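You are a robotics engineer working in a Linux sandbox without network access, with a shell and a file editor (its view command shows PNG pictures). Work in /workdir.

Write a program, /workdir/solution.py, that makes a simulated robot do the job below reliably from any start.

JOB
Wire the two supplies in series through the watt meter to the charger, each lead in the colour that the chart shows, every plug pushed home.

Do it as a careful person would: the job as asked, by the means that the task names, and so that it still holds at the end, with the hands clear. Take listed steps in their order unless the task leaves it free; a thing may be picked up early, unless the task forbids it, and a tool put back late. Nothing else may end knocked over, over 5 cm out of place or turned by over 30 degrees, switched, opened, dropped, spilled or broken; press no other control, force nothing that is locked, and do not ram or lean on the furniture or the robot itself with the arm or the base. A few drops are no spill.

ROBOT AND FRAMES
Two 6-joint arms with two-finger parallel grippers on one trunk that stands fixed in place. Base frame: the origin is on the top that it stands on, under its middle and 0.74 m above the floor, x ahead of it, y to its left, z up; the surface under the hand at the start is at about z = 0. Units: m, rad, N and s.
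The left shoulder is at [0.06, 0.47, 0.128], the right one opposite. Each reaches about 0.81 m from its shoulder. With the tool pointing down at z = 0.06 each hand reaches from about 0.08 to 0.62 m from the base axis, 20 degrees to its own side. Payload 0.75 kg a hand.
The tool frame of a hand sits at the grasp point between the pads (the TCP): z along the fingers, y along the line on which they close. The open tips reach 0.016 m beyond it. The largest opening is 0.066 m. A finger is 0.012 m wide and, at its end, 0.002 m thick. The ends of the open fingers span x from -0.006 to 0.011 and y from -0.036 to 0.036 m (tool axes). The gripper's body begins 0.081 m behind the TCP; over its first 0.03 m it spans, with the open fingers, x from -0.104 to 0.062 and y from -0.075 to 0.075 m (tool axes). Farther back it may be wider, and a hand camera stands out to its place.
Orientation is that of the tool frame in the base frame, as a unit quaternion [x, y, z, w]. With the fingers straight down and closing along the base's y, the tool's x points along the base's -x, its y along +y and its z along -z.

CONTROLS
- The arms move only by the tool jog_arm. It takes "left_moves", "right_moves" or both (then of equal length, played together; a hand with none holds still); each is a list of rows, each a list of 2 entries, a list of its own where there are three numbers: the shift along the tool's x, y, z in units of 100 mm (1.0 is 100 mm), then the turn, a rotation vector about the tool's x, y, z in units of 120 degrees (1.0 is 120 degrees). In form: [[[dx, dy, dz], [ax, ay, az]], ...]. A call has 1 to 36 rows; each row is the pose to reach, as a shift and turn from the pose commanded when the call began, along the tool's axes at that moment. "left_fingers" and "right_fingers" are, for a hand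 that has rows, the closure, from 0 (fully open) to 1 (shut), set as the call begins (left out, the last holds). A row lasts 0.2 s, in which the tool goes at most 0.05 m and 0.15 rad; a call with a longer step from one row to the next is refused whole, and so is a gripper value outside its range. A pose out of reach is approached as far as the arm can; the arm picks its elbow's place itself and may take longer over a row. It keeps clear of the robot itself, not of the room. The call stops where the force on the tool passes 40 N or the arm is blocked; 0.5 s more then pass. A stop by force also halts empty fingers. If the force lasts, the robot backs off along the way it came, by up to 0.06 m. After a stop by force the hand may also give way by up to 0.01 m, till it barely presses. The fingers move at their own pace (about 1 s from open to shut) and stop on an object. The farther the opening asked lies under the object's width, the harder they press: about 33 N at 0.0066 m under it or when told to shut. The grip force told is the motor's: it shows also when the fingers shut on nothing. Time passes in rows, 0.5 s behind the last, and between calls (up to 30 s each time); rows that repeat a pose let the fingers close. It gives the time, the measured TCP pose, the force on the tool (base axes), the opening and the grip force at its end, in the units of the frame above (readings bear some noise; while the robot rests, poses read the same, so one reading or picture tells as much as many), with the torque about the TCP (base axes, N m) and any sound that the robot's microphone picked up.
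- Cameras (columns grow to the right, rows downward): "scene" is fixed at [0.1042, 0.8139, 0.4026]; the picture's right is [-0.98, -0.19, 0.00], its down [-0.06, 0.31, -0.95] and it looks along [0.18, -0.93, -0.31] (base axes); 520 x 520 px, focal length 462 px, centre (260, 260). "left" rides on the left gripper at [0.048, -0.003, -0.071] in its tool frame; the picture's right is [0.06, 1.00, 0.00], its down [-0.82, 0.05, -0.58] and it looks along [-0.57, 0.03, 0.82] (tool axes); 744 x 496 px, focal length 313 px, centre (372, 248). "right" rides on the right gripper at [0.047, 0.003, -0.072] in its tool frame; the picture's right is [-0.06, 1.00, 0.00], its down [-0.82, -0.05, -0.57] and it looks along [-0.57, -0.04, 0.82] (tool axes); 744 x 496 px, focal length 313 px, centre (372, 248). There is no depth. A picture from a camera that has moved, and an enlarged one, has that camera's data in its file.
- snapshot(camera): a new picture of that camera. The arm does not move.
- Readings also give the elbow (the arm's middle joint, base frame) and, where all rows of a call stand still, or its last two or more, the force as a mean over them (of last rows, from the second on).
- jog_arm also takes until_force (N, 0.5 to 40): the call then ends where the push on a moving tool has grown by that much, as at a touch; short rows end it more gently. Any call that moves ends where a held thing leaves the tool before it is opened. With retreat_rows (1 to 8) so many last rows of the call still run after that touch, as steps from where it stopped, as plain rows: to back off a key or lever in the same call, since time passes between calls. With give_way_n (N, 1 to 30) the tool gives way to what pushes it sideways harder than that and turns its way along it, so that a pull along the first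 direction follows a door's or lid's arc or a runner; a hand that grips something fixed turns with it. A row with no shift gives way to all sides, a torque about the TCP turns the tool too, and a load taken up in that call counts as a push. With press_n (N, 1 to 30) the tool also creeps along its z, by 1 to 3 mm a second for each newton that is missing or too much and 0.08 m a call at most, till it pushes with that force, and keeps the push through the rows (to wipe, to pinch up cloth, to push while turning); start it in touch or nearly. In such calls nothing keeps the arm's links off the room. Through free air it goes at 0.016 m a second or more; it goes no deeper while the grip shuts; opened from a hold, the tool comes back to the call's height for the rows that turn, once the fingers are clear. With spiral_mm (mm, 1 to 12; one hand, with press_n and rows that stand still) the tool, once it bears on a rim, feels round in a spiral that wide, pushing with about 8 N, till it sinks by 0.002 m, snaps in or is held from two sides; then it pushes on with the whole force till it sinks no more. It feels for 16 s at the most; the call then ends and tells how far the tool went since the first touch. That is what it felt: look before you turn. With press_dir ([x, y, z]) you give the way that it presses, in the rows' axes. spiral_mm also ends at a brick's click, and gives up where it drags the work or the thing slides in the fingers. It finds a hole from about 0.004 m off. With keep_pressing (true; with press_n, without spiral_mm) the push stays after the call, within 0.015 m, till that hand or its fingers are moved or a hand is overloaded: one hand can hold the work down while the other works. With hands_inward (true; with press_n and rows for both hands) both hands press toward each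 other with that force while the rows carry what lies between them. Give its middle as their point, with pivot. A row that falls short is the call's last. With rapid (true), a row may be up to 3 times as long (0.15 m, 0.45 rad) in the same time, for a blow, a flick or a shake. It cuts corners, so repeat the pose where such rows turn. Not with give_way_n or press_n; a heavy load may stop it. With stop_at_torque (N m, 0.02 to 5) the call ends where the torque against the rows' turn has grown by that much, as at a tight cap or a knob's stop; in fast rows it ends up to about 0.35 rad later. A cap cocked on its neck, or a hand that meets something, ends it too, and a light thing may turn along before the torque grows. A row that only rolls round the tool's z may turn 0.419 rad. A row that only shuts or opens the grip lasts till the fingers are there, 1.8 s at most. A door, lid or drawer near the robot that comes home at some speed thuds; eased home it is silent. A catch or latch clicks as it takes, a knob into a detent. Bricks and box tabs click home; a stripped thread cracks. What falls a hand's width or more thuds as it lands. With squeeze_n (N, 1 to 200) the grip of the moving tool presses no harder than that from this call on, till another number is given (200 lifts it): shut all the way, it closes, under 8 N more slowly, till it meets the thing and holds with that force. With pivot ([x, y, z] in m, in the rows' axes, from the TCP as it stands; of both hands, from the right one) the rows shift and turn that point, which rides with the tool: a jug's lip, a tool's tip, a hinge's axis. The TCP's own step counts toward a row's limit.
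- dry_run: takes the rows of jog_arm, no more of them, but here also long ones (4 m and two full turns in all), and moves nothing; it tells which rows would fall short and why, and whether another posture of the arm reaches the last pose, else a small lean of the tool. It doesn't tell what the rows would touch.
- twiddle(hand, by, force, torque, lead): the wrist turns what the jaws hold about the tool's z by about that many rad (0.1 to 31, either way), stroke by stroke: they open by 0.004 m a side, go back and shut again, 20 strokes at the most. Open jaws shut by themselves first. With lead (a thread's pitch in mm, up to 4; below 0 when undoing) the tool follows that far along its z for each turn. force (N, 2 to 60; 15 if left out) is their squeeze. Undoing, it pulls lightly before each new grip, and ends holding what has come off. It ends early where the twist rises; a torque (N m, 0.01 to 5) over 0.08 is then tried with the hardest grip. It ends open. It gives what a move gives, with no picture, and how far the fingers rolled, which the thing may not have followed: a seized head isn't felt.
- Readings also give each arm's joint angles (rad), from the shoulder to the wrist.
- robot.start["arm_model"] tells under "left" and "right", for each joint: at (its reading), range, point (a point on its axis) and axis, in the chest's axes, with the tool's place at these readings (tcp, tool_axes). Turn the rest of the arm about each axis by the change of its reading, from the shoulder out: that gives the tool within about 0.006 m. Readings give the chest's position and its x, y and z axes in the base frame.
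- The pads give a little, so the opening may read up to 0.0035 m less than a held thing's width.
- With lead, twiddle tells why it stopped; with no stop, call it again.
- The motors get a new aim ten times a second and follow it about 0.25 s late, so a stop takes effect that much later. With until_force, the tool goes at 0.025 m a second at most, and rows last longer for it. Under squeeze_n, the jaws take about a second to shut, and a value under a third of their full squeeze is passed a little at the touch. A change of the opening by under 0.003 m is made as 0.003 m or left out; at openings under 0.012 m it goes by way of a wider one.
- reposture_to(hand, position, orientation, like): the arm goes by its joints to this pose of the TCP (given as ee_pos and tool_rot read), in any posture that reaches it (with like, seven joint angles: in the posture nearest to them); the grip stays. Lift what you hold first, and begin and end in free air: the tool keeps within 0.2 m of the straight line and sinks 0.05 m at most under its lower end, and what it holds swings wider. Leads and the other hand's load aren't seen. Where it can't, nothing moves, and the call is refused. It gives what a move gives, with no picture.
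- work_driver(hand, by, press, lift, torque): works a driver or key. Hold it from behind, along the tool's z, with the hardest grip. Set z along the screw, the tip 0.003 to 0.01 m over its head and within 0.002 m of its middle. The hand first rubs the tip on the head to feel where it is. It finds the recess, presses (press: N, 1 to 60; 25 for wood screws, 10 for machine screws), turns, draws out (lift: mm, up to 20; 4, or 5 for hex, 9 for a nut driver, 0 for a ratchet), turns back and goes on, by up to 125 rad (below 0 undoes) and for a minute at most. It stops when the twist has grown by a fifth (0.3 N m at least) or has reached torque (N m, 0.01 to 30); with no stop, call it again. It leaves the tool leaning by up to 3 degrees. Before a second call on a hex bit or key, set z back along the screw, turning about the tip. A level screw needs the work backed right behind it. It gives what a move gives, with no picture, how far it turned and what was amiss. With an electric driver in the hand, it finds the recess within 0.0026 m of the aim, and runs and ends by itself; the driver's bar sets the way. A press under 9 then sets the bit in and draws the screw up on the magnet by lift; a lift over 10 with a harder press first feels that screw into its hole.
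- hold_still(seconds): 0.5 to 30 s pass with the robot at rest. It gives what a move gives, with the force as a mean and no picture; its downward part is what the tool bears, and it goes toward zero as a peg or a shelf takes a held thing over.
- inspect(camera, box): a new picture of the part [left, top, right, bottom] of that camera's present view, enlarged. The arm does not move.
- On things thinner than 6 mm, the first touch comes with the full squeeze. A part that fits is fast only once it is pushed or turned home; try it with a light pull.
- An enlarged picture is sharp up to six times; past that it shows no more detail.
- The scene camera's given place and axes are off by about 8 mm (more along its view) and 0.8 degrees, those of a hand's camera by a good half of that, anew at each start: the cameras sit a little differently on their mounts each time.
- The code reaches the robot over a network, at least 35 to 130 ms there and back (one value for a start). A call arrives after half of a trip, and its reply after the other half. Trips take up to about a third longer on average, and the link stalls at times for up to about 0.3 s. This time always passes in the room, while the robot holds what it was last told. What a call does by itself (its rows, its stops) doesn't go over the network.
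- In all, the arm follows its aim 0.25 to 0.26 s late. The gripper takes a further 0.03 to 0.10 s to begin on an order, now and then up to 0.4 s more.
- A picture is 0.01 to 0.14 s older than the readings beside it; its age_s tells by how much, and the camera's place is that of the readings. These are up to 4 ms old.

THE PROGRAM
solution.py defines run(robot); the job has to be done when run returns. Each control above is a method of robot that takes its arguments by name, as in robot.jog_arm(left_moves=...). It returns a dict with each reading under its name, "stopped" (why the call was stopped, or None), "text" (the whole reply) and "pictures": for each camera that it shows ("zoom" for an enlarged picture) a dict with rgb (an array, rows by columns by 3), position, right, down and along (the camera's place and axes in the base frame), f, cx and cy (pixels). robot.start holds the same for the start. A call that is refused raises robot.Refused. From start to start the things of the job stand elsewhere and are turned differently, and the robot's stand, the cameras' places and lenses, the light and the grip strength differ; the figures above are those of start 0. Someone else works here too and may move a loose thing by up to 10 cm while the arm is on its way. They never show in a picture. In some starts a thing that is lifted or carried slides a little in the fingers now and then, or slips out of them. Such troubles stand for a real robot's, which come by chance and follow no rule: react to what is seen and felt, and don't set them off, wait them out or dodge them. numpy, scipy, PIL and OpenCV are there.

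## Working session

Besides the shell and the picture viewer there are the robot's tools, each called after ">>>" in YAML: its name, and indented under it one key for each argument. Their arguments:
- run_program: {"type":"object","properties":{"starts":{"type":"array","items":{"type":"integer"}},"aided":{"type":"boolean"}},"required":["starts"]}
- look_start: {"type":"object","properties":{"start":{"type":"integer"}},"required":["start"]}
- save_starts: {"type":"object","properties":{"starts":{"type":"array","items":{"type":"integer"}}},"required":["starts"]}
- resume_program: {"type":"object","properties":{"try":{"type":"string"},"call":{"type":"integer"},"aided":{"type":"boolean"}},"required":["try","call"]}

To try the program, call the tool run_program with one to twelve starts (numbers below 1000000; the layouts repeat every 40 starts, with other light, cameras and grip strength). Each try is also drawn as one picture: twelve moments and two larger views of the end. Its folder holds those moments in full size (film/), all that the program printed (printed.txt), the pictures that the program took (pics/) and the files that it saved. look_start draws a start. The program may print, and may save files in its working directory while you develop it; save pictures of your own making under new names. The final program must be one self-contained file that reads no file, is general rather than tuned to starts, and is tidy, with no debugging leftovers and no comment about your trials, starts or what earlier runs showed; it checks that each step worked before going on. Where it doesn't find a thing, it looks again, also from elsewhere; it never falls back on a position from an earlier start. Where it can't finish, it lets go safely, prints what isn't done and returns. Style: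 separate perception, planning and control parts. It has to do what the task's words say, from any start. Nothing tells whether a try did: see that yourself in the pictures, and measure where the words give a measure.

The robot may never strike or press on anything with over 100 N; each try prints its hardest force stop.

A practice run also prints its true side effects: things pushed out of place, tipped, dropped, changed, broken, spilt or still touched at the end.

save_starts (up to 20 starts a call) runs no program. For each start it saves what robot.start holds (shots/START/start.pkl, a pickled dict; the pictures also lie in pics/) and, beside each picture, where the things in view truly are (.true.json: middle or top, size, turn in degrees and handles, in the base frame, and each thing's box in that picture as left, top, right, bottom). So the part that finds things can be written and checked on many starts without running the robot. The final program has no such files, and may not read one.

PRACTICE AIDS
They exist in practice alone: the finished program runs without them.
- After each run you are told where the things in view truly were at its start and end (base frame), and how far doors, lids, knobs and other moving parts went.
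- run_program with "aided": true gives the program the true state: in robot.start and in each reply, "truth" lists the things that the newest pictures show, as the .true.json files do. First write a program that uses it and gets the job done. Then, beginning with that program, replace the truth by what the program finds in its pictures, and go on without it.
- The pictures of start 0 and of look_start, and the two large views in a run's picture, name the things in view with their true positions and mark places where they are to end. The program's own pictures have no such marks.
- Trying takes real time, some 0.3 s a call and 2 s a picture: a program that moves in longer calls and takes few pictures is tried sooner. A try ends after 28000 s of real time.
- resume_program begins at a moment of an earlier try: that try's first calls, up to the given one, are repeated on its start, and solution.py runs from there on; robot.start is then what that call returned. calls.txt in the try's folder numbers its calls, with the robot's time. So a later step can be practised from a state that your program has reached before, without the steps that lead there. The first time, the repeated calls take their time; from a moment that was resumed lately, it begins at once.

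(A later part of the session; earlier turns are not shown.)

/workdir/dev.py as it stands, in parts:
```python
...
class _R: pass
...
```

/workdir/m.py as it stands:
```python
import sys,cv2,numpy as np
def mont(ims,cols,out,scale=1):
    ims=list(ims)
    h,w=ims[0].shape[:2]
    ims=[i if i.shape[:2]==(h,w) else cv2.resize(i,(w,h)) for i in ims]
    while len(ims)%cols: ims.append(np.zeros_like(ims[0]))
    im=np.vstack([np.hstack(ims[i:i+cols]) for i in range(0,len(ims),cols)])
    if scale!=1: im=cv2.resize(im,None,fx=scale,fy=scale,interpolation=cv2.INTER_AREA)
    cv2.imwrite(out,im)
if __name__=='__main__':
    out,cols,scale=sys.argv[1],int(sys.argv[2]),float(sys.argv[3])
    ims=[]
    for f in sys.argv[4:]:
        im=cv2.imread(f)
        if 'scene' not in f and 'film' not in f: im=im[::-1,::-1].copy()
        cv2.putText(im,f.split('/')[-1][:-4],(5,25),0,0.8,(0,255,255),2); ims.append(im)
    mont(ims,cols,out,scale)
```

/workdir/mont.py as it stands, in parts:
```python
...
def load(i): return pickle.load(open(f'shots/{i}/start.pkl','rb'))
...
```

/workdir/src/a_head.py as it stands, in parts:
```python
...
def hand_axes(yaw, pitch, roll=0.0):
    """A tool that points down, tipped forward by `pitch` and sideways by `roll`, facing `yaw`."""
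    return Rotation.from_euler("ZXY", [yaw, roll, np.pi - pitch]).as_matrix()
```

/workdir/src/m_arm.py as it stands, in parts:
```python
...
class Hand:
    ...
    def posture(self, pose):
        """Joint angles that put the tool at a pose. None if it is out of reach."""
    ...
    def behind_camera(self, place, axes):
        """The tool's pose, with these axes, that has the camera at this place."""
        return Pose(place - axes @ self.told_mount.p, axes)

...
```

View /workdir/tmp/a.png

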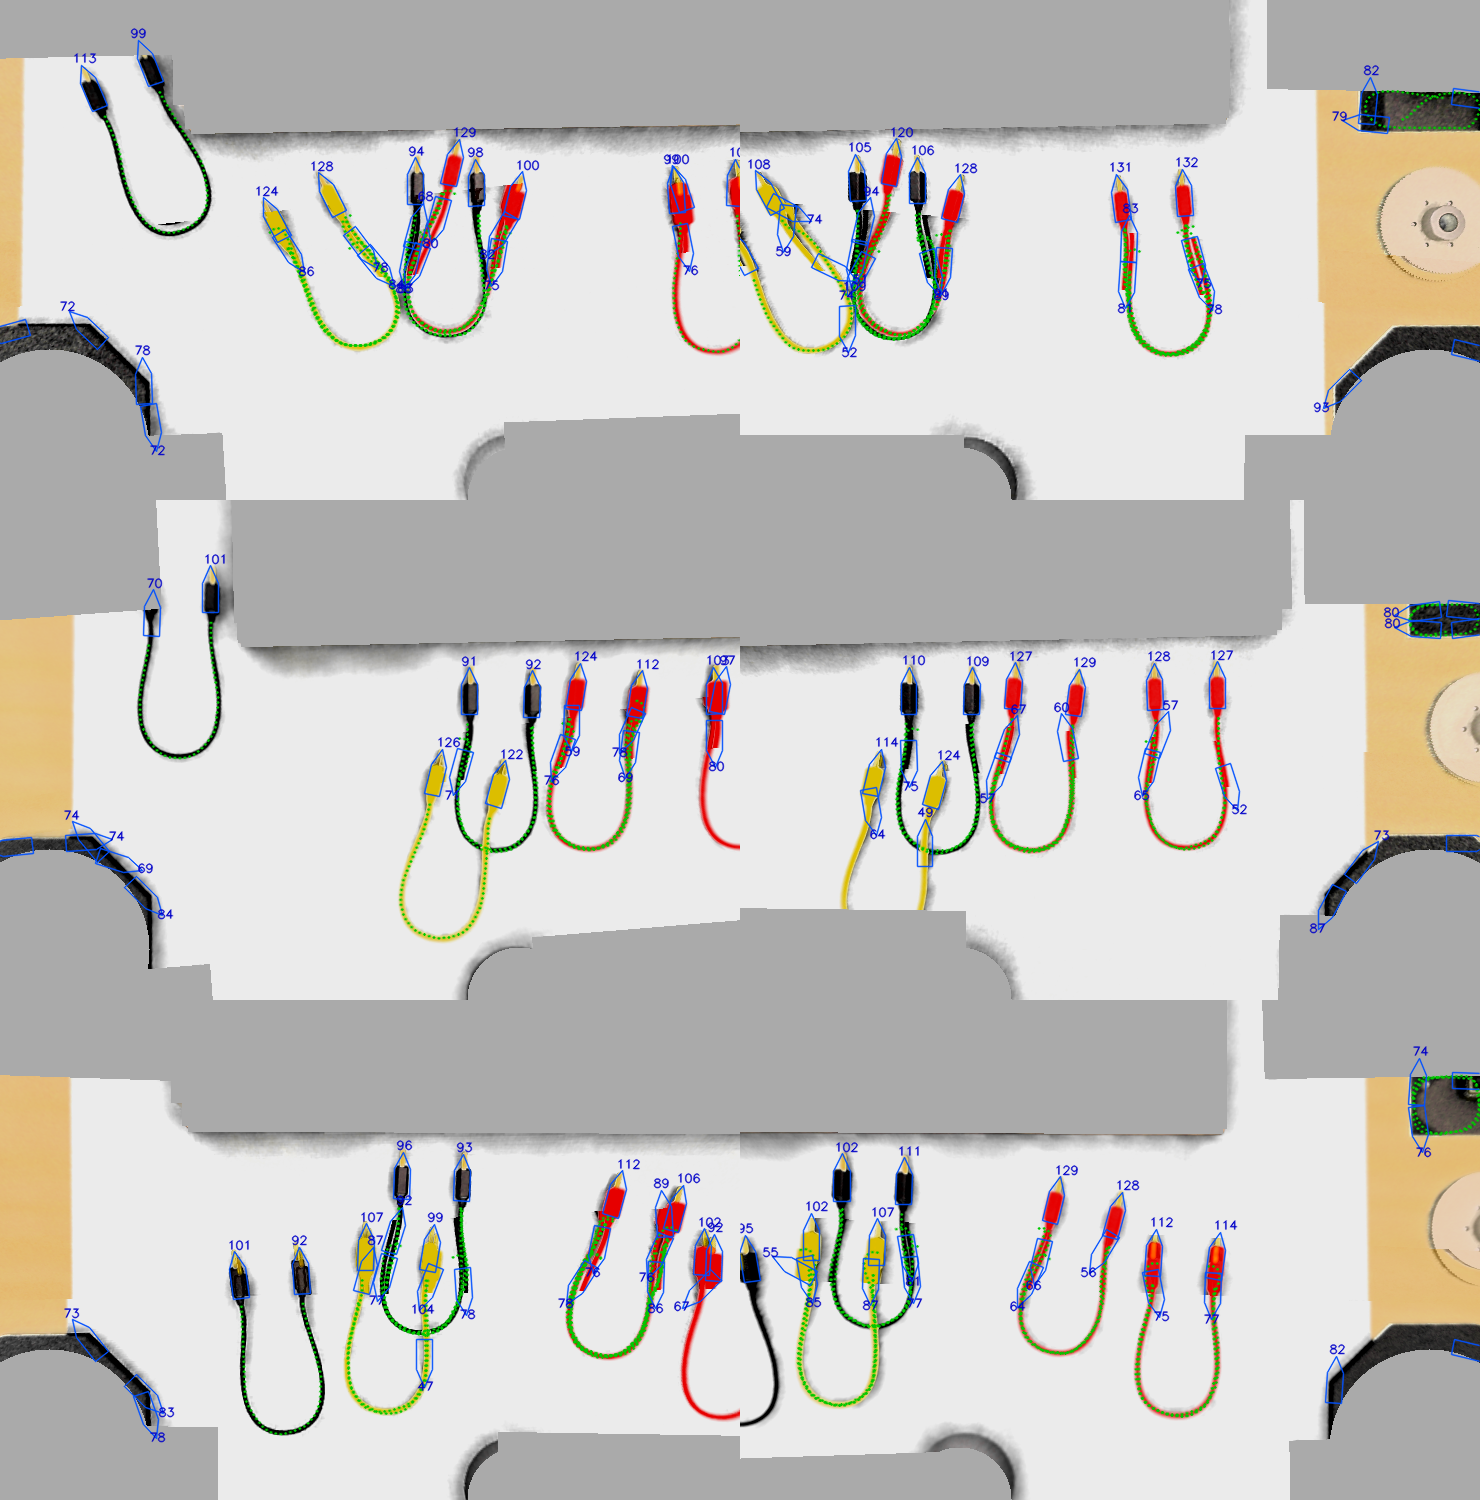

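```bash
cd /workdir && cat > t4.py <<'EOF'
from dev import *
r=_R() if False else type('R',(),{})(); r.start=pickle.load(open('shots/0/start.pkl','rb'))
job=Job(r)
for h in job.hands[:1]:
  for cz in (0.50,0.54,0.58):
    for cy in (0.15,0.2,0.25):
        out=[]
        for pitch in (-35,-45):
            P=h.behind_camera(np.array([0.23,h.sign*cy,cz]),hand_axes(h.sign*90*DEG,pitch*DEG))
            out.append(h.posture(P))
        print(cz,cy,*out)
EOF
sed -i 's/r=_R() if False else /r=/' t4.py; python3 t4.py
```

```text
0.5 0.15 [ 0.89 -0.19  1.25  0.37  1.57  2.56] [ 0.87 -0.25  1.39  0.49  1.37  2.49]
0.5 0.2 [ 0.76 -0.3   1.37  0.43  1.62  2.45] [ 0.72 -0.36  1.49  0.57  1.45  2.38]
0.5 0.25 [ 0.57 -0.4   1.44  0.51  1.71  2.32] [ 0.52 -0.45  1.56  0.66  1.57  2.25]
0.54 0.15 [ 0.89 -0.1   1.    0.37  1.73  2.62] [ 0.87 -0.18  1.17  0.48  1.5   2.57]
0.54 0.2 [ 0.76 -0.22  1.13  0.44  1.76  2.52] [ 0.72 -0.29  1.28  0.56  1.57  2.46]
0.54 0.25 [ 0.57 -0.32  1.22  0.52  1.84  2.39] [ 0.52 -0.38  1.35  0.66  1.68  2.34]
0.58 0.15 [0.89 0.07 0.61 0.4  1.94 2.71] [ 0.87 -0.07  0.88  0.48  1.66  2.65]
0.58 0.2 [ 0.76 -0.09  0.81  0.46  1.94  2.6 ] [ 0.72 -0.19  1.02  0.57  1.71  2.55]
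0.58 0.25 [ 0.57 -0.2   0.93  0.56  1.99  2.48] [ 0.52 -0.28  1.1   0.68  1.8   2.43]
```

```bash
cd /workdir; ls; wc -l src/*.py
```

```text
__pycache__
an1.py
an2.py
dev.py
geo1.py
geo2.py
geo3.py
kin.py
lib0.py
m.py
mont.py
pics
rec.py
runs
shots
solution.py
src
start0
t1.py
t10.py
t2.py
t3.py
t4.py
t5.py
t6.py
t7.py
t8.py
t9.py
tmp
  115 src/a_head.py
   47 src/a_kinematics.py
   65 src/b_view.py
  173 src/c_panel.py
  127 src/d_plug.py
   52 src/e_fingers.py
   74 src/f_calibration.py
  171 src/g_mat.py
  180 src/m_arm.py
   69 src/p_job.py
 1073 total
```

```bash
cd /workdir; cat src/a_head.py src/a_kinematics.py src/b_view.py
```

```text
"""Wire two supplies in series through a watt meter to a charger with five banana leads.

The file has four parts: the known shapes of the things, perception, planning and control.
Lengths are in metres and angles in radians. The rig's frame has its origin on the bench under
the middle of the front panel, x into the panel, y to the left and z up. A plug's frame has its
origin where the pin leaves the body, x along the pin and z up.
"""
import heapq
import itertools
from dataclasses import dataclass, field

import cv2
import numpy as np
from scipy import ndimage
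from scipy.spatial.transform import Rotation

# ======================================================================================
# Known shapes
# ======================================================================================

MM = 0.001
DEG = np.pi / 180

# Socket name: (place along the panel, brightness of the panel between disc and white rim).
SOCKETS = {
    "supply 1 -": (0.2625, 0.7), "supply 1 +": (0.2225, 0.7),
    "supply 2 -": (0.1675, 0.7), "supply 2 +": (0.1275, 0.7),
    "meter in -": (0.0638, 0.2), "meter in +": (0.0238, 0.2),
    "meter out -": (-0.0280, 0.2), "meter out +": (-0.0680, 0.2),
    "charger -": (-0.1520, 0.03), "charger +": (-0.1920, 0.03),
}
SOCKET_HEIGHT = 0.042
RIM_RADIUS, RIM_WIDTH = 9.2 * MM, 0.9 * MM
RIG_HALF_WIDTH, BOX_HALF_WIDTH, RIG_DEPTH, RIG_HEIGHT = 0.2975, 0.2855, 0.175, 0.086

BODY_LENGTH, BODY_HALF, BODY_ROUND = 30 * MM, 6.45 * MM, 3.0 * MM
PIN_LENGTH, PIN_RADIUS, PIN_ROUND = 16.9 * MM, 1.92 * MM, 0.8 * MM
BOOT_LENGTH, BOOT_RADII = 8.2 * MM, (4.5 * MM, 2.9 * MM)
CABLE_RADIUS, CABLE_LENGTH = 2.1 * MM, 0.29
TRACED_LENGTH = 0.28

JOINTS = [0, 1, 3, 4, 5, 6]  # The six joints that turn, among the seven that are read.
FULL_OPENING = 0.066
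FINGERTIP = np.array([0.0095, 0.0, 0.016])  # The shut fingers' corner nearest the camera, in the tool's frame.


def socket_point(name):
    """Middle of a socket's mouth in the rig's frame."""
    return np.array([0.0, SOCKETS[name][0], SOCKET_HEIGHT])


SOCKET_POINTS = np.array([socket_point(name) for name in SOCKETS])


# ======================================================================================
# Geometry
# ======================================================================================

def rotation(vector):
    return Rotation.from_rotvec(vector).as_matrix()


def rotation_vector(matrix):
    return Rotation.from_matrix(matrix).as_rotvec()


def unit(vectors):
    vectors = np.asarray(vectors, float)
    return vectors / np.maximum(np.linalg.norm(vectors, axis=-1, keepdims=True), 1e-12)


def wrap(angle):
    return (angle + np.pi) % (2 * np.pi) - np.pi


class Pose:
    """A rigid placement. `pose(points)` maps points from its frame to the parent's."""

    def __init__(self, p=(0, 0, 0), R=None):
        self.p = np.array(p, float)
        self.R = np.eye(3) if R is None else np.array(R, float)

    @staticmethod
    def flat(x, y, yaw, z=0.0):
        return Pose([x, y, z], rotation([0, 0, yaw]))

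    def __call__(self, points):
        return np.asarray(points, float) @ self.R.T + self.p

    def __matmul__(self, other):
        return Pose(self(other.p), self.R @ other.R)

    @property
    def inverse(self):
        return Pose(-self.R.T @ self.p, self.R.T)

    @property
    def yaw(self):
        return float(np.arctan2(self.R[1, 0], self.R[0, 0]))

    def moved(self, twist):
        """Shifted by twist[:3] and turned about its own origin by twist[3:], in parent axes."""
        return Pose(self.p + twist[:3], rotation(twist[3:]) @ self.R)

    def shifted(self, shift):
        return Pose(self.p + shift, self.R)

    def twist_from(self, other):
        return np.r_[self.p - other.p, rotation_vector(self.R @ other.R.T)]



def hand_axes(yaw, pitch, roll=0.0):
    """A tool that points down, tipped forward by `pitch` and sideways by `roll`, facing `yaw`."""
    return Rotation.from_euler("ZXY", [yaw, roll, np.pi - pitch]).as_matrix()


class Chain:
    """Kinematics of one arm, from the model that the robot tells."""

    def __init__(self, model, chest):
        self.home = np.array(model["at"])[JOINTS]
        self.limits = np.array(model["range"])[JOINTS]
        self.points = chest(np.array(model["point"])[JOINTS])
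        self.axes = unit(np.array(model["axis"])[JOINTS]) @ chest.R.T
        self.tool = chest @ Pose(model["tcp"], Rotation.from_matrix(np.array(model["tool_axes"]).T).as_matrix())

    def links(self, angles):
        """The tool's pose, and each joint's place and axis."""
        carried, points, axes = Pose(), [], []
        for point, axis, turn in zip(self.points, self.axes, Rotation.from_rotvec(
                self.axes * (angles - self.home)[:, None]).as_matrix()):
            points.append(carried(point))
            axes.append(carried.R @ axis)
            carried = carried @ Pose(point - turn @ point, turn)
        return carried @ self.tool, np.array(points), np.array(axes)

    def forward(self, angles):
        return self.links(angles)[0]

    def jacobian(self, angles, at):
        """Twist of a frame at the point `at`, riding on the tool, for each joint's turn."""
        _, points, axes = self.links(angles)
        return np.vstack([np.cross(axes, at - points).T, axes.T])

    def inverse(self, pose, near):
        """Joint angles for a pose, reached smoothly from `near`. None if there are none."""
        angles = np.array(near, float)
        for _ in range(40):
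            tool, points, axes = self.links(angles)
            miss = pose.twist_from(tool)
            if np.abs(miss).max() < 1e-6:
                return angles
            jacobian = np.vstack([np.cross(axes, tool.p - points).T, axes.T])
            step = np.linalg.solve(jacobian.T @ jacobian + 1e-6 * np.eye(6), jacobian.T @ miss)
            angles += step * min(1.0, 0.35 / np.abs(step).max())
        return None

    def allows(self, angles, margin=0.05):
        """Whether these angles are clear of the joints' ends and of a stretched elbow."""
        return bool(angles is not None and angles[2] > 0.3
                    and np.all((angles > self.limits[:, 0] + margin) & (angles < self.limits[:, 1] - margin)))

# ======================================================================================
# Perception: pictures
# ======================================================================================

class View:
    """One picture with its lens, and its camera's pose as the arm reads it.

    A hand adds its joint angles, its opening, the camera's mount and the camera's true pose.
    """

    def __init__(self, picture):
        self.rgb = np.ascontiguousarray(picture["rgb"][..., :3], np.float32)
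        self.f = float(picture["f"])
        self.centre = np.array([picture["cx"], picture["cy"]], float) - 0.5
        axes = np.column_stack([picture["right"], picture["down"], picture["along"]])
        self.read = Pose(picture["position"], Rotation.from_matrix(axes).as_matrix())

    def project(self, points):
        """Pixels of points given in the camera's frame; those behind it fall far outside."""
        depth = points[..., 2:]
        return np.where(depth > 0.01, points[..., :2] / np.maximum(depth, 0.01) * self.f + self.centre, -1e4)

    def rays(self, pixels):
        flat = (pixels - self.centre) / self.f
        return np.concatenate([flat, np.ones_like(flat[..., :1])], -1)

    def shows(self, pixels, margin=1):
        size = np.array(self.rgb.shape[1::-1])
        return np.all((pixels >= margin) & (pixels <= size - 1 - margin), -1)

    def sample(self, pixels):
        """Colours at a two-dimensional array of pixels."""
        return cv2.remap(self.rgb, pixels.astype(np.float32), None, cv2.INTER_LINEAR,
                         borderMode=cv2.BORDER_REPLICATE)


def numeric_jacobian(residuals, pose):
    """Residuals at a pose and their derivatives by its twist."""
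    base = residuals(pose)
    return base, np.column_stack([(residuals(pose.moved(step)) - base) / 1e-5 for step in np.eye(6) * 1e-5])


def robust_pose_fit(residuals, pose, prior, prior_weight, rounds=6):
    """Fit a pose to residuals given in standard deviations, some of which are outliers.

    Returns the pose, the information that the residuals alone hold, and their weights.
    """
    for step in range(rounds):
        values, jacobian = numeric_jacobian(residuals, pose)
        scale = 1.5 * 2.0 ** max(0, rounds - 4 - step)
        weights = 1 / (1 + (values / scale) ** 2) ** 2
        information = jacobian.T @ (jacobian * weights[:, None])
        gradient = jacobian.T @ (values * weights) + prior_weight @ pose.twist_from(prior)
        pose = pose.moved(-np.linalg.solve(information + prior_weight, gradient))
    return pose, information, weights


def parabola_peaks(scores):
    """Place and height of each row's highest value, between samples."""
    best = np.clip(scores.argmax(1), 1, scores.shape[1] - 2)
    low, mid, high = (scores[np.arange(len(scores)), best + k] for k in (-1, 0, 1))
    shift = np.clip((high - low) / np.maximum(2 * (2 * mid - low - high), 1e-9), -1, 1)
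    return best + shift, np.where((mid >= low) & (mid >= high), mid, 0.0)
```

```bash
cd /workdir; cat src/c_panel.py src/d_plug.py
```

```text
# ======================================================================================
# Perception: the sockets on the front panel
# ======================================================================================

PANEL_STEP = 0.4 * MM


def panel_picture(view, camera, ys, zs):
    """The panel's plane seen square on, for a camera pose in the rig's frame."""
    y, z = np.meshgrid(ys, zs)
    pixels = view.project(camera.inverse(np.stack([np.zeros_like(y), y, z], -1)))
    return view.sample(pixels), view.shows(pixels)


def rim_scores(image, seen, pixel_size):
    """For each place in a panel picture, how much of a socket's rim lies round it (0 to 1)."""
    blur = max(0.3 * MM, 0.4 * pixel_size) / PANEL_STEP
    level = cv2.GaussianBlur(np.log(image[..., 1] + 12), (0, 0), blur)
    slopes = np.stack(np.gradient(level)[::-1])
    slopes *= seen / (np.linalg.norm(slopes, axis=0) + 0.03)
    y, x = np.mgrid[-30:31, -30:31] * PANEL_STEP
    radius = np.hypot(x, y) + 1e-9
    best = np.zeros(level.shape)
    for scale in (0.93, 1.0, 1.07):
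        ring = np.exp(-0.5 * ((radius - (RIM_RADIUS - 0.7 * MM) * scale) / (0.3 * MM)) ** 2)
        ring /= ring.sum()
        score = sum(cv2.filter2D(slope, -1, (ring * along / radius).astype(np.float32))
                    for slope, along in zip(slopes, (x, y)))
        best = np.maximum(best, score)
    return best


def find_discs(view, camera, ys, zs):
    """The places on the panel most like sockets, as rows of (y, z, score, redness, blueness)."""
    image, seen = panel_picture(view, camera, ys, zs)
    scores = rim_scores(image, seen, np.linalg.norm(camera.p[[0, 2]] - [0, SOCKET_HEIGHT]) / view.f)
    peaks = np.argwhere((scores == ndimage.maximum_filter(scores, 25)) & (scores > 0.35))
    shade = np.log(image + 12)
    turn = np.linspace(0, 2 * np.pi, 24, endpoint=False)
    discs = []
    for row, column in sorted(peaks, key=lambda peak: -scores[tuple(peak)])[:20]:
        disc, panel = (
            np.array([ndimage.map_coordinates(shade[..., k], [row + r * np.sin(turn), column + r * np.cos(turn)],
                                              order=0, mode="nearest") for k in range(3)])
            for r in (6.8 * MM / PANEL_STEP, 12 * MM / PANEL_STEP))
        discs.append([ys[column], zs[row], scores[row, column], np.percentile(disc[0] - disc[1], 65),
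                      np.percentile(panel[2] - panel[0], 65)])
    return np.array(discs).reshape(-1, 5)


def panel_hits(view, camera, pixels):
    """Where the rays through these pixels meet the panel's plane, as (y, z)."""
    rays = view.rays(pixels) @ camera.R.T
    return camera.p[1:] - rays[..., 1:] * camera.p[0] / np.maximum(rays[..., :1], 1e-3)


def hit_slopes(view, camera, pixels):
    """How those places change with the camera's twist."""
    return numeric_jacobian(lambda pose: panel_hits(view, pose, pixels).ravel(), camera)[1].reshape(-1, 2, 6)


def match_discs(discs, slopes, covariance):
    """Name the discs by their colours and by how little the camera's pose has to change for it.

    Returns the likeliest list of (socket, disc) index pairs.
    """
    misses = SOCKET_POINTS[:, None, 1:] - discs[:, :2]
    red = np.array([name.endswith("+") for name in SOCKETS])[:, None]
    blue = np.array([name.startswith("meter") for name in SOCKETS])[:, None]
    fits = np.where(red, discs[:, 3] > 0.35, discs[:, 3] < 0.55) & np.where(blue, discs[:, 4] > 0.3, discs[:, 4] < 0.6)
    worth = np.where(fits, 25 * (discs[:, 2] - 0.3), -np.inf)

    def gains(twist, spread):
        noise = np.linalg.inv(slopes @ spread @ slopes.transpose(0, 2, 1) + np.eye(2) * (1.2 * MM) ** 2)
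        left = misses - slopes @ twist
        return worth - 0.5 * np.einsum("sdi,dij,sdj->sd", left, noise, left), left, noise

    best = (0.0, [])
    for pair in np.argwhere(gains(np.zeros(6), covariance)[0] > 0):
        twist, spread, total, pairs = np.zeros(6), covariance, 0.0, []
        free = np.ones_like(fits)
        gain, left, noise = gains(twist, spread)
        while free[tuple(pair)] and gain[tuple(pair)] > 0:
            socket, disc = pair
            total += gain[socket, disc]
            pairs.append((socket, disc))
            free[socket], free[:, disc] = False, False
            share = spread @ slopes[disc].T @ noise[disc]
            twist, spread = twist + share @ left[socket, disc], spread - share @ slopes[disc] @ spread
            gain, left, noise = gains(twist, spread)
            pair = np.unravel_index(np.where(free, gain, -np.inf).argmax(), free.shape)
        best = max(best, (total, pairs))
    return best[1]


def rim_pixels(view, camera, name, span):
    """Pixels on the middle of a socket's white rim, looked for within `span` of its place."""
    centre = socket_point(name)
    turn = np.linspace(0, 2 * np.pi, 48, endpoint=False)
    spokes = np.column_stack([np.zeros_like(turn), np.cos(turn), np.sin(turn)])
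    pixel_size = np.linalg.norm(camera.p - centre) / view.f
    step, half = 0.1 * MM, int((1.0 * MM + 2 * pixel_size) / (0.1 * MM))
    radii = RIM_RADIUS + np.arange(-half - int(span / step), half + int(span / step) + 1) * step
    pixels = view.project(camera.inverse(centre + spokes[:, None] * radii[:, None]))
    profiles = np.lib.stride_tricks.sliding_window_view(view.sample(pixels)[..., 1], 2 * half + 1, axis=1)
    profiles = profiles - profiles.mean(2, keepdims=True)
    across = np.arange(-half, half + 1) * step
    shape = np.clip((across + RIM_WIDTH / 2) / step + 0.5, 0, 1)
    shape -= np.clip((across - RIM_WIDTH / 2) / step + 0.5, 0, 1) * (1 - SOCKETS[name][1])
    shape = ndimage.gaussian_filter1d(shape, max(0.8 * pixel_size, 0.12 * MM) / step, mode="nearest")
    likeness = profiles @ unit(shape - shape.mean()) / np.sqrt((profiles ** 2).sum(2) + 4.0 * len(shape))
    place, height = parabola_peaks(likeness)
    good = (height > 0.75) & view.shows(pixels).all(1)
    radius = radii[half] + place[good] * step
    return view.project(camera.inverse(centre + spokes[good] * radius[:, None]))


@dataclass
class PanelFix:
    """A camera's pose in the rig's frame, measured on the sockets' rims."""
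    camera: Pose
    information: np.ndarray
    support: dict


def fit_rims(view, camera, prior, prior_weight):
    """Refine a camera pose on all the rims that it shows."""
    fix = None
    for span in (2.0 * MM, 0.9 * MM, 0.6 * MM):
        rims = {name: rim_pixels(view, camera, name, span) for name in SOCKETS
                if view.shows(view.project(camera.inverse(socket_point(name))), -20)}
        rims = {name: pixels for name, pixels in rims.items() if len(pixels) >= 12}
        if not rims:
            return None
        owner = np.concatenate([[name] * len(pixels) for name, pixels in rims.items()])
        pixels = np.vstack(list(rims.values()))
        centres = np.array([socket_point(name) for name in owner])
        sigma = np.hypot(0.6 * np.linalg.norm(centres - camera.p, axis=1) / view.f, 0.08 * MM)

        def residuals(pose):
            return (np.linalg.norm(panel_hits(view, pose, pixels) - centres[:, 1:], axis=1) - RIM_RADIUS) / sigma

        camera, information, weights = robust_pose_fit(residuals, camera, prior, prior_weight)
        fix = PanelFix(camera, information, {name: weights[owner == name].sum() / 48 for name in rims})
    return fix if max(fix.support.values()) > 0.3 else None


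def locate_panel(view, prior, covariance):
    """Measure a camera's pose in the rig's frame, starting from a rough one. None if unseen."""
    ys = np.arange(-0.4, 0.5, PANEL_STEP)
    row = view.project(prior.inverse(np.column_stack([np.zeros_like(ys), ys, np.full_like(ys, SOCKET_HEIGHT)])))
    shown = view.shows(row, -0.1 * view.f)
    if shown.sum() < 50 or prior.p[0] > -0.03:
        return None
    slope = hit_slopes(view, prior, row[shown][[np.abs(ys[shown] - prior.p[1]).argmin()]])[0]
    wide, high = 3 * np.sqrt(np.diag(slope @ covariance @ slope.T)) + 0.015
    shown &= (ys < SOCKET_POINTS[0, 1] + wide) & (ys > SOCKET_POINTS[-1, 1] - wide)
    if shown.sum() < 50:
        return None
    discs = find_discs(view, prior, ys[shown], np.arange(-1, 1, PANEL_STEP / min(high, 0.06)) * min(high, 0.06) + SOCKET_HEIGHT)
    if not len(discs):
        return None
    pixels = view.project(prior.inverse(np.insert(discs[:, :2], 0, 0.0, axis=1)))
    pairs = match_discs(discs, hit_slopes(view, prior, pixels), covariance)
    if not pairs:
        return None
    sockets, matched = np.transpose(pairs)
    weight = np.linalg.inv(covariance)
    camera, _, _ = robust_pose_fit(
        lambda pose: (panel_hits(view, pose, pixels[matched]) - SOCKET_POINTS[sockets, 1:]).ravel() / (0.7 * MM),
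        prior, prior, weight, rounds=8)
    return fit_rims(view, camera, prior, weight)

# ======================================================================================
# Perception: one plug's exact pose, from its outline
# ======================================================================================

def plug_parts():
    """Points on the surfaces of a plug's three convex parts: body, pin and boot."""
    angles = np.linspace(0, np.pi / 2, 6)
    octant = np.array([[np.cos(a) * np.cos(b), np.cos(a) * np.sin(b), np.sin(a)] for a in angles for b in angles])
    core = np.array([BODY_LENGTH / 2, BODY_HALF, BODY_HALF]) - BODY_ROUND
    body = np.vstack([(core + octant * BODY_ROUND) * signs for signs in itertools.product((-1, 1), repeat=3)])
    turn = np.linspace(0, 2 * np.pi, 24, endpoint=False)

    def lathe(profile):
        return np.vstack([np.column_stack([np.full(24, x), r * np.cos(turn), r * np.sin(turn)]) for x, r in profile])

    nose = [(PIN_LENGTH - PIN_ROUND * (1 - np.sin(a)), PIN_RADIUS - PIN_ROUND * (1 - np.cos(a))) for a in angles]
    return {"body": body - [BODY_LENGTH / 2, 0, 0], "pin": lathe([(0, PIN_RADIUS)] + nose),
            "boot": lathe([(-BODY_LENGTH, BOOT_RADII[0]), (-BODY_LENGTH - BOOT_LENGTH, BOOT_RADII[1])])}


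PLUG_PARTS = plug_parts()
PIN_TIP = np.array([PIN_LENGTH, 0, 0])


def plug_outline(view, plug, spacing=0.7 * MM):
    """Points on a plug's outline as the camera sees it, their outward normals, and which are pin."""
    hulls = {}
    for part, points in PLUG_PARTS.items():
        pixels = view.project(plug(points)).astype(np.float32)
        order = cv2.convexHull(pixels, returnPoints=False)[:, 0]
        hulls[part] = (points[order], pixels[order])
    margin = 0.5 * MM * view.f / plug.p[2]
    points, normals, on_pin = [], [], []
    for part, (corners, pixels) in hulls.items():
        corners, pixels = np.vstack([corners, corners[:1]]), np.vstack([pixels, pixels[:1]])
        way = np.r_[0, np.cumsum(np.linalg.norm(np.diff(pixels, axis=0), axis=1))]
        stops = np.arange(0, way[-1], spacing * view.f / plug.p[2] * (0.6 if part == "pin" else 1))
        sides = np.diff(pixels, axis=0)[np.searchsorted(way, stops, "right") - 1]
        spots = np.column_stack([np.interp(stops, way, corners[:, k]) for k in range(3)])
        others = [hull for other, (_, hull) in hulls.items() if other != part]
        free = np.array([all(cv2.pointPolygonTest(hull, (float(u), float(v)), True) < -margin for hull in others)
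                         for u, v in view.project(plug(spots))], bool)
        free &= spots[:, 0] > -BODY_LENGTH - BOOT_LENGTH + 1 * MM
        points.append(spots[free])
        normals.append(unit(sides[free] @ [[0, -1], [1, 0]]))
        on_pin.append(np.full(free.sum(), part == "pin"))
    return np.vstack(points), np.vstack(normals), np.concatenate(on_pin)


def tint(rgb, colour):
    """How strongly colours lean to a lead's colour or to the pins' brass, as a log ratio."""
    red, green, blue = np.moveaxis(np.log(np.maximum(rgb, 0) + 10), -1, 0)
    if colour == "red":
        return red - green - 0.5 * np.abs(green - blue)
    if colour == "yellow":
        return np.minimum(red, green + 0.2) - blue
    if colour == "brass":
        return red - blue
    return 5.0 - np.maximum(np.maximum(red, green), blue) - np.abs(red - blue)


def outline_edges(view, plug, colour, span):
    """Look across the model's outline for the real one.

    Returns the model's points and normals, the pixels found, which were found, and which are pin.
    """
    points, normals, on_pin = plug_outline(view, plug)
    pixels = view.project(plug(points))
    scale = view.f / plug.p[2]
    step, side = 0.5, int(max(4, 0.9 * MM * scale))
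    reach = int(max(span * scale, 2) / step)
    offsets = np.arange(-reach - side, reach + side + 1) * step
    lines = view.sample(pixels[:, None] + normals[:, None] * offsets[:, None])
    slope = np.linalg.norm(ndimage.gaussian_filter1d(lines, 1.6, axis=1, order=1), axis=2)[:, side:-side]
    smooth = ndimage.uniform_filter1d(lines, 3, axis=1)
    tints = np.where(on_pin[:, None], tint(smooth, "brass"), tint(smooth, colour))
    inside, outside = tints[:, :-2 * side], tints[:, 2 * side:]
    gate = np.clip((inside - outside - 0.12) / 0.25, 0, 1) * np.clip((inside - np.where(on_pin, 0, 0.3)[:, None]) / 0.2, 0, 1)
    nearness = 1 - 0.3 * np.linspace(-1, 1, slope.shape[1]) ** 2
    crest = (slope == ndimage.maximum_filter1d(slope, 5, axis=1))
    choice = (crest * gate * np.sqrt(slope) * nearness)[:, 1:-1].argmax(1) + 1
    rows = np.arange(len(points))
    place, height = parabola_peaks(slope[rows[:, None], choice[:, None] + [-1, 0, 1]])
    found = (height > 0.8) & (gate[rows, choice] > 0.3) & view.shows(pixels, 4)
    return points, normals, pixels + normals * ((choice + place - 1 - reach) * step)[:, None], found, on_pin


@dataclass
class PlugFix:
    """A plug's pose in the camera's frame, and the shares of its outline that were seen there."""
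    pose: Pose
    body: float
    front: float
    pin: float

    @property
    def score(self):
        return self.body + 0.5 * self.front + 0.5 * self.pin


def fit_plug(view, colour, guess, prior, covariance, spans=(3, 2, 1, 0.6, 0.5)):
    """Fit a plug's model to a picture. Poses are in the camera's frame. None if it isn't there."""
    plug, weight = guess, np.linalg.inv(covariance)
    for span in spans:
        if plug.p[2] < 0.05 or not view.shows(view.project(plug.p), -30):
            return None
        points, normals, targets, found, on_pin = outline_edges(view, plug, colour, span * MM)
        if found.sum() < 15:
            return None
        sigma = np.hypot(0.5, max(0.08, 0.3 * (span - 0.5)) * MM * view.f / plug.p[2])

        def residuals(pose):
            return ((view.project(pose(points[found])) - targets[found]) * normals[found]).sum(1) / sigma

        plug, _, weights = robust_pose_fit(residuals, plug, prior, weight, rounds=4)
    agreed = np.zeros(len(points))
    agreed[found] = weights > 0.3
    front = ~on_pin & (points[:, 0] > -BODY_ROUND)
    return PlugFix(plug, *(agreed[part].sum() / max(part.sum(), 1) for part in (~on_pin, front, on_pin)))


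def plug_covariance(plug, shifts, turns):
    """Uncertainty of a plug's pose, given along and about its own axes."""
    axes = np.kron(np.eye(2), plug.R)
    return axes @ np.diag(np.r_[shifts, turns]) ** 2 @ axes.T
```

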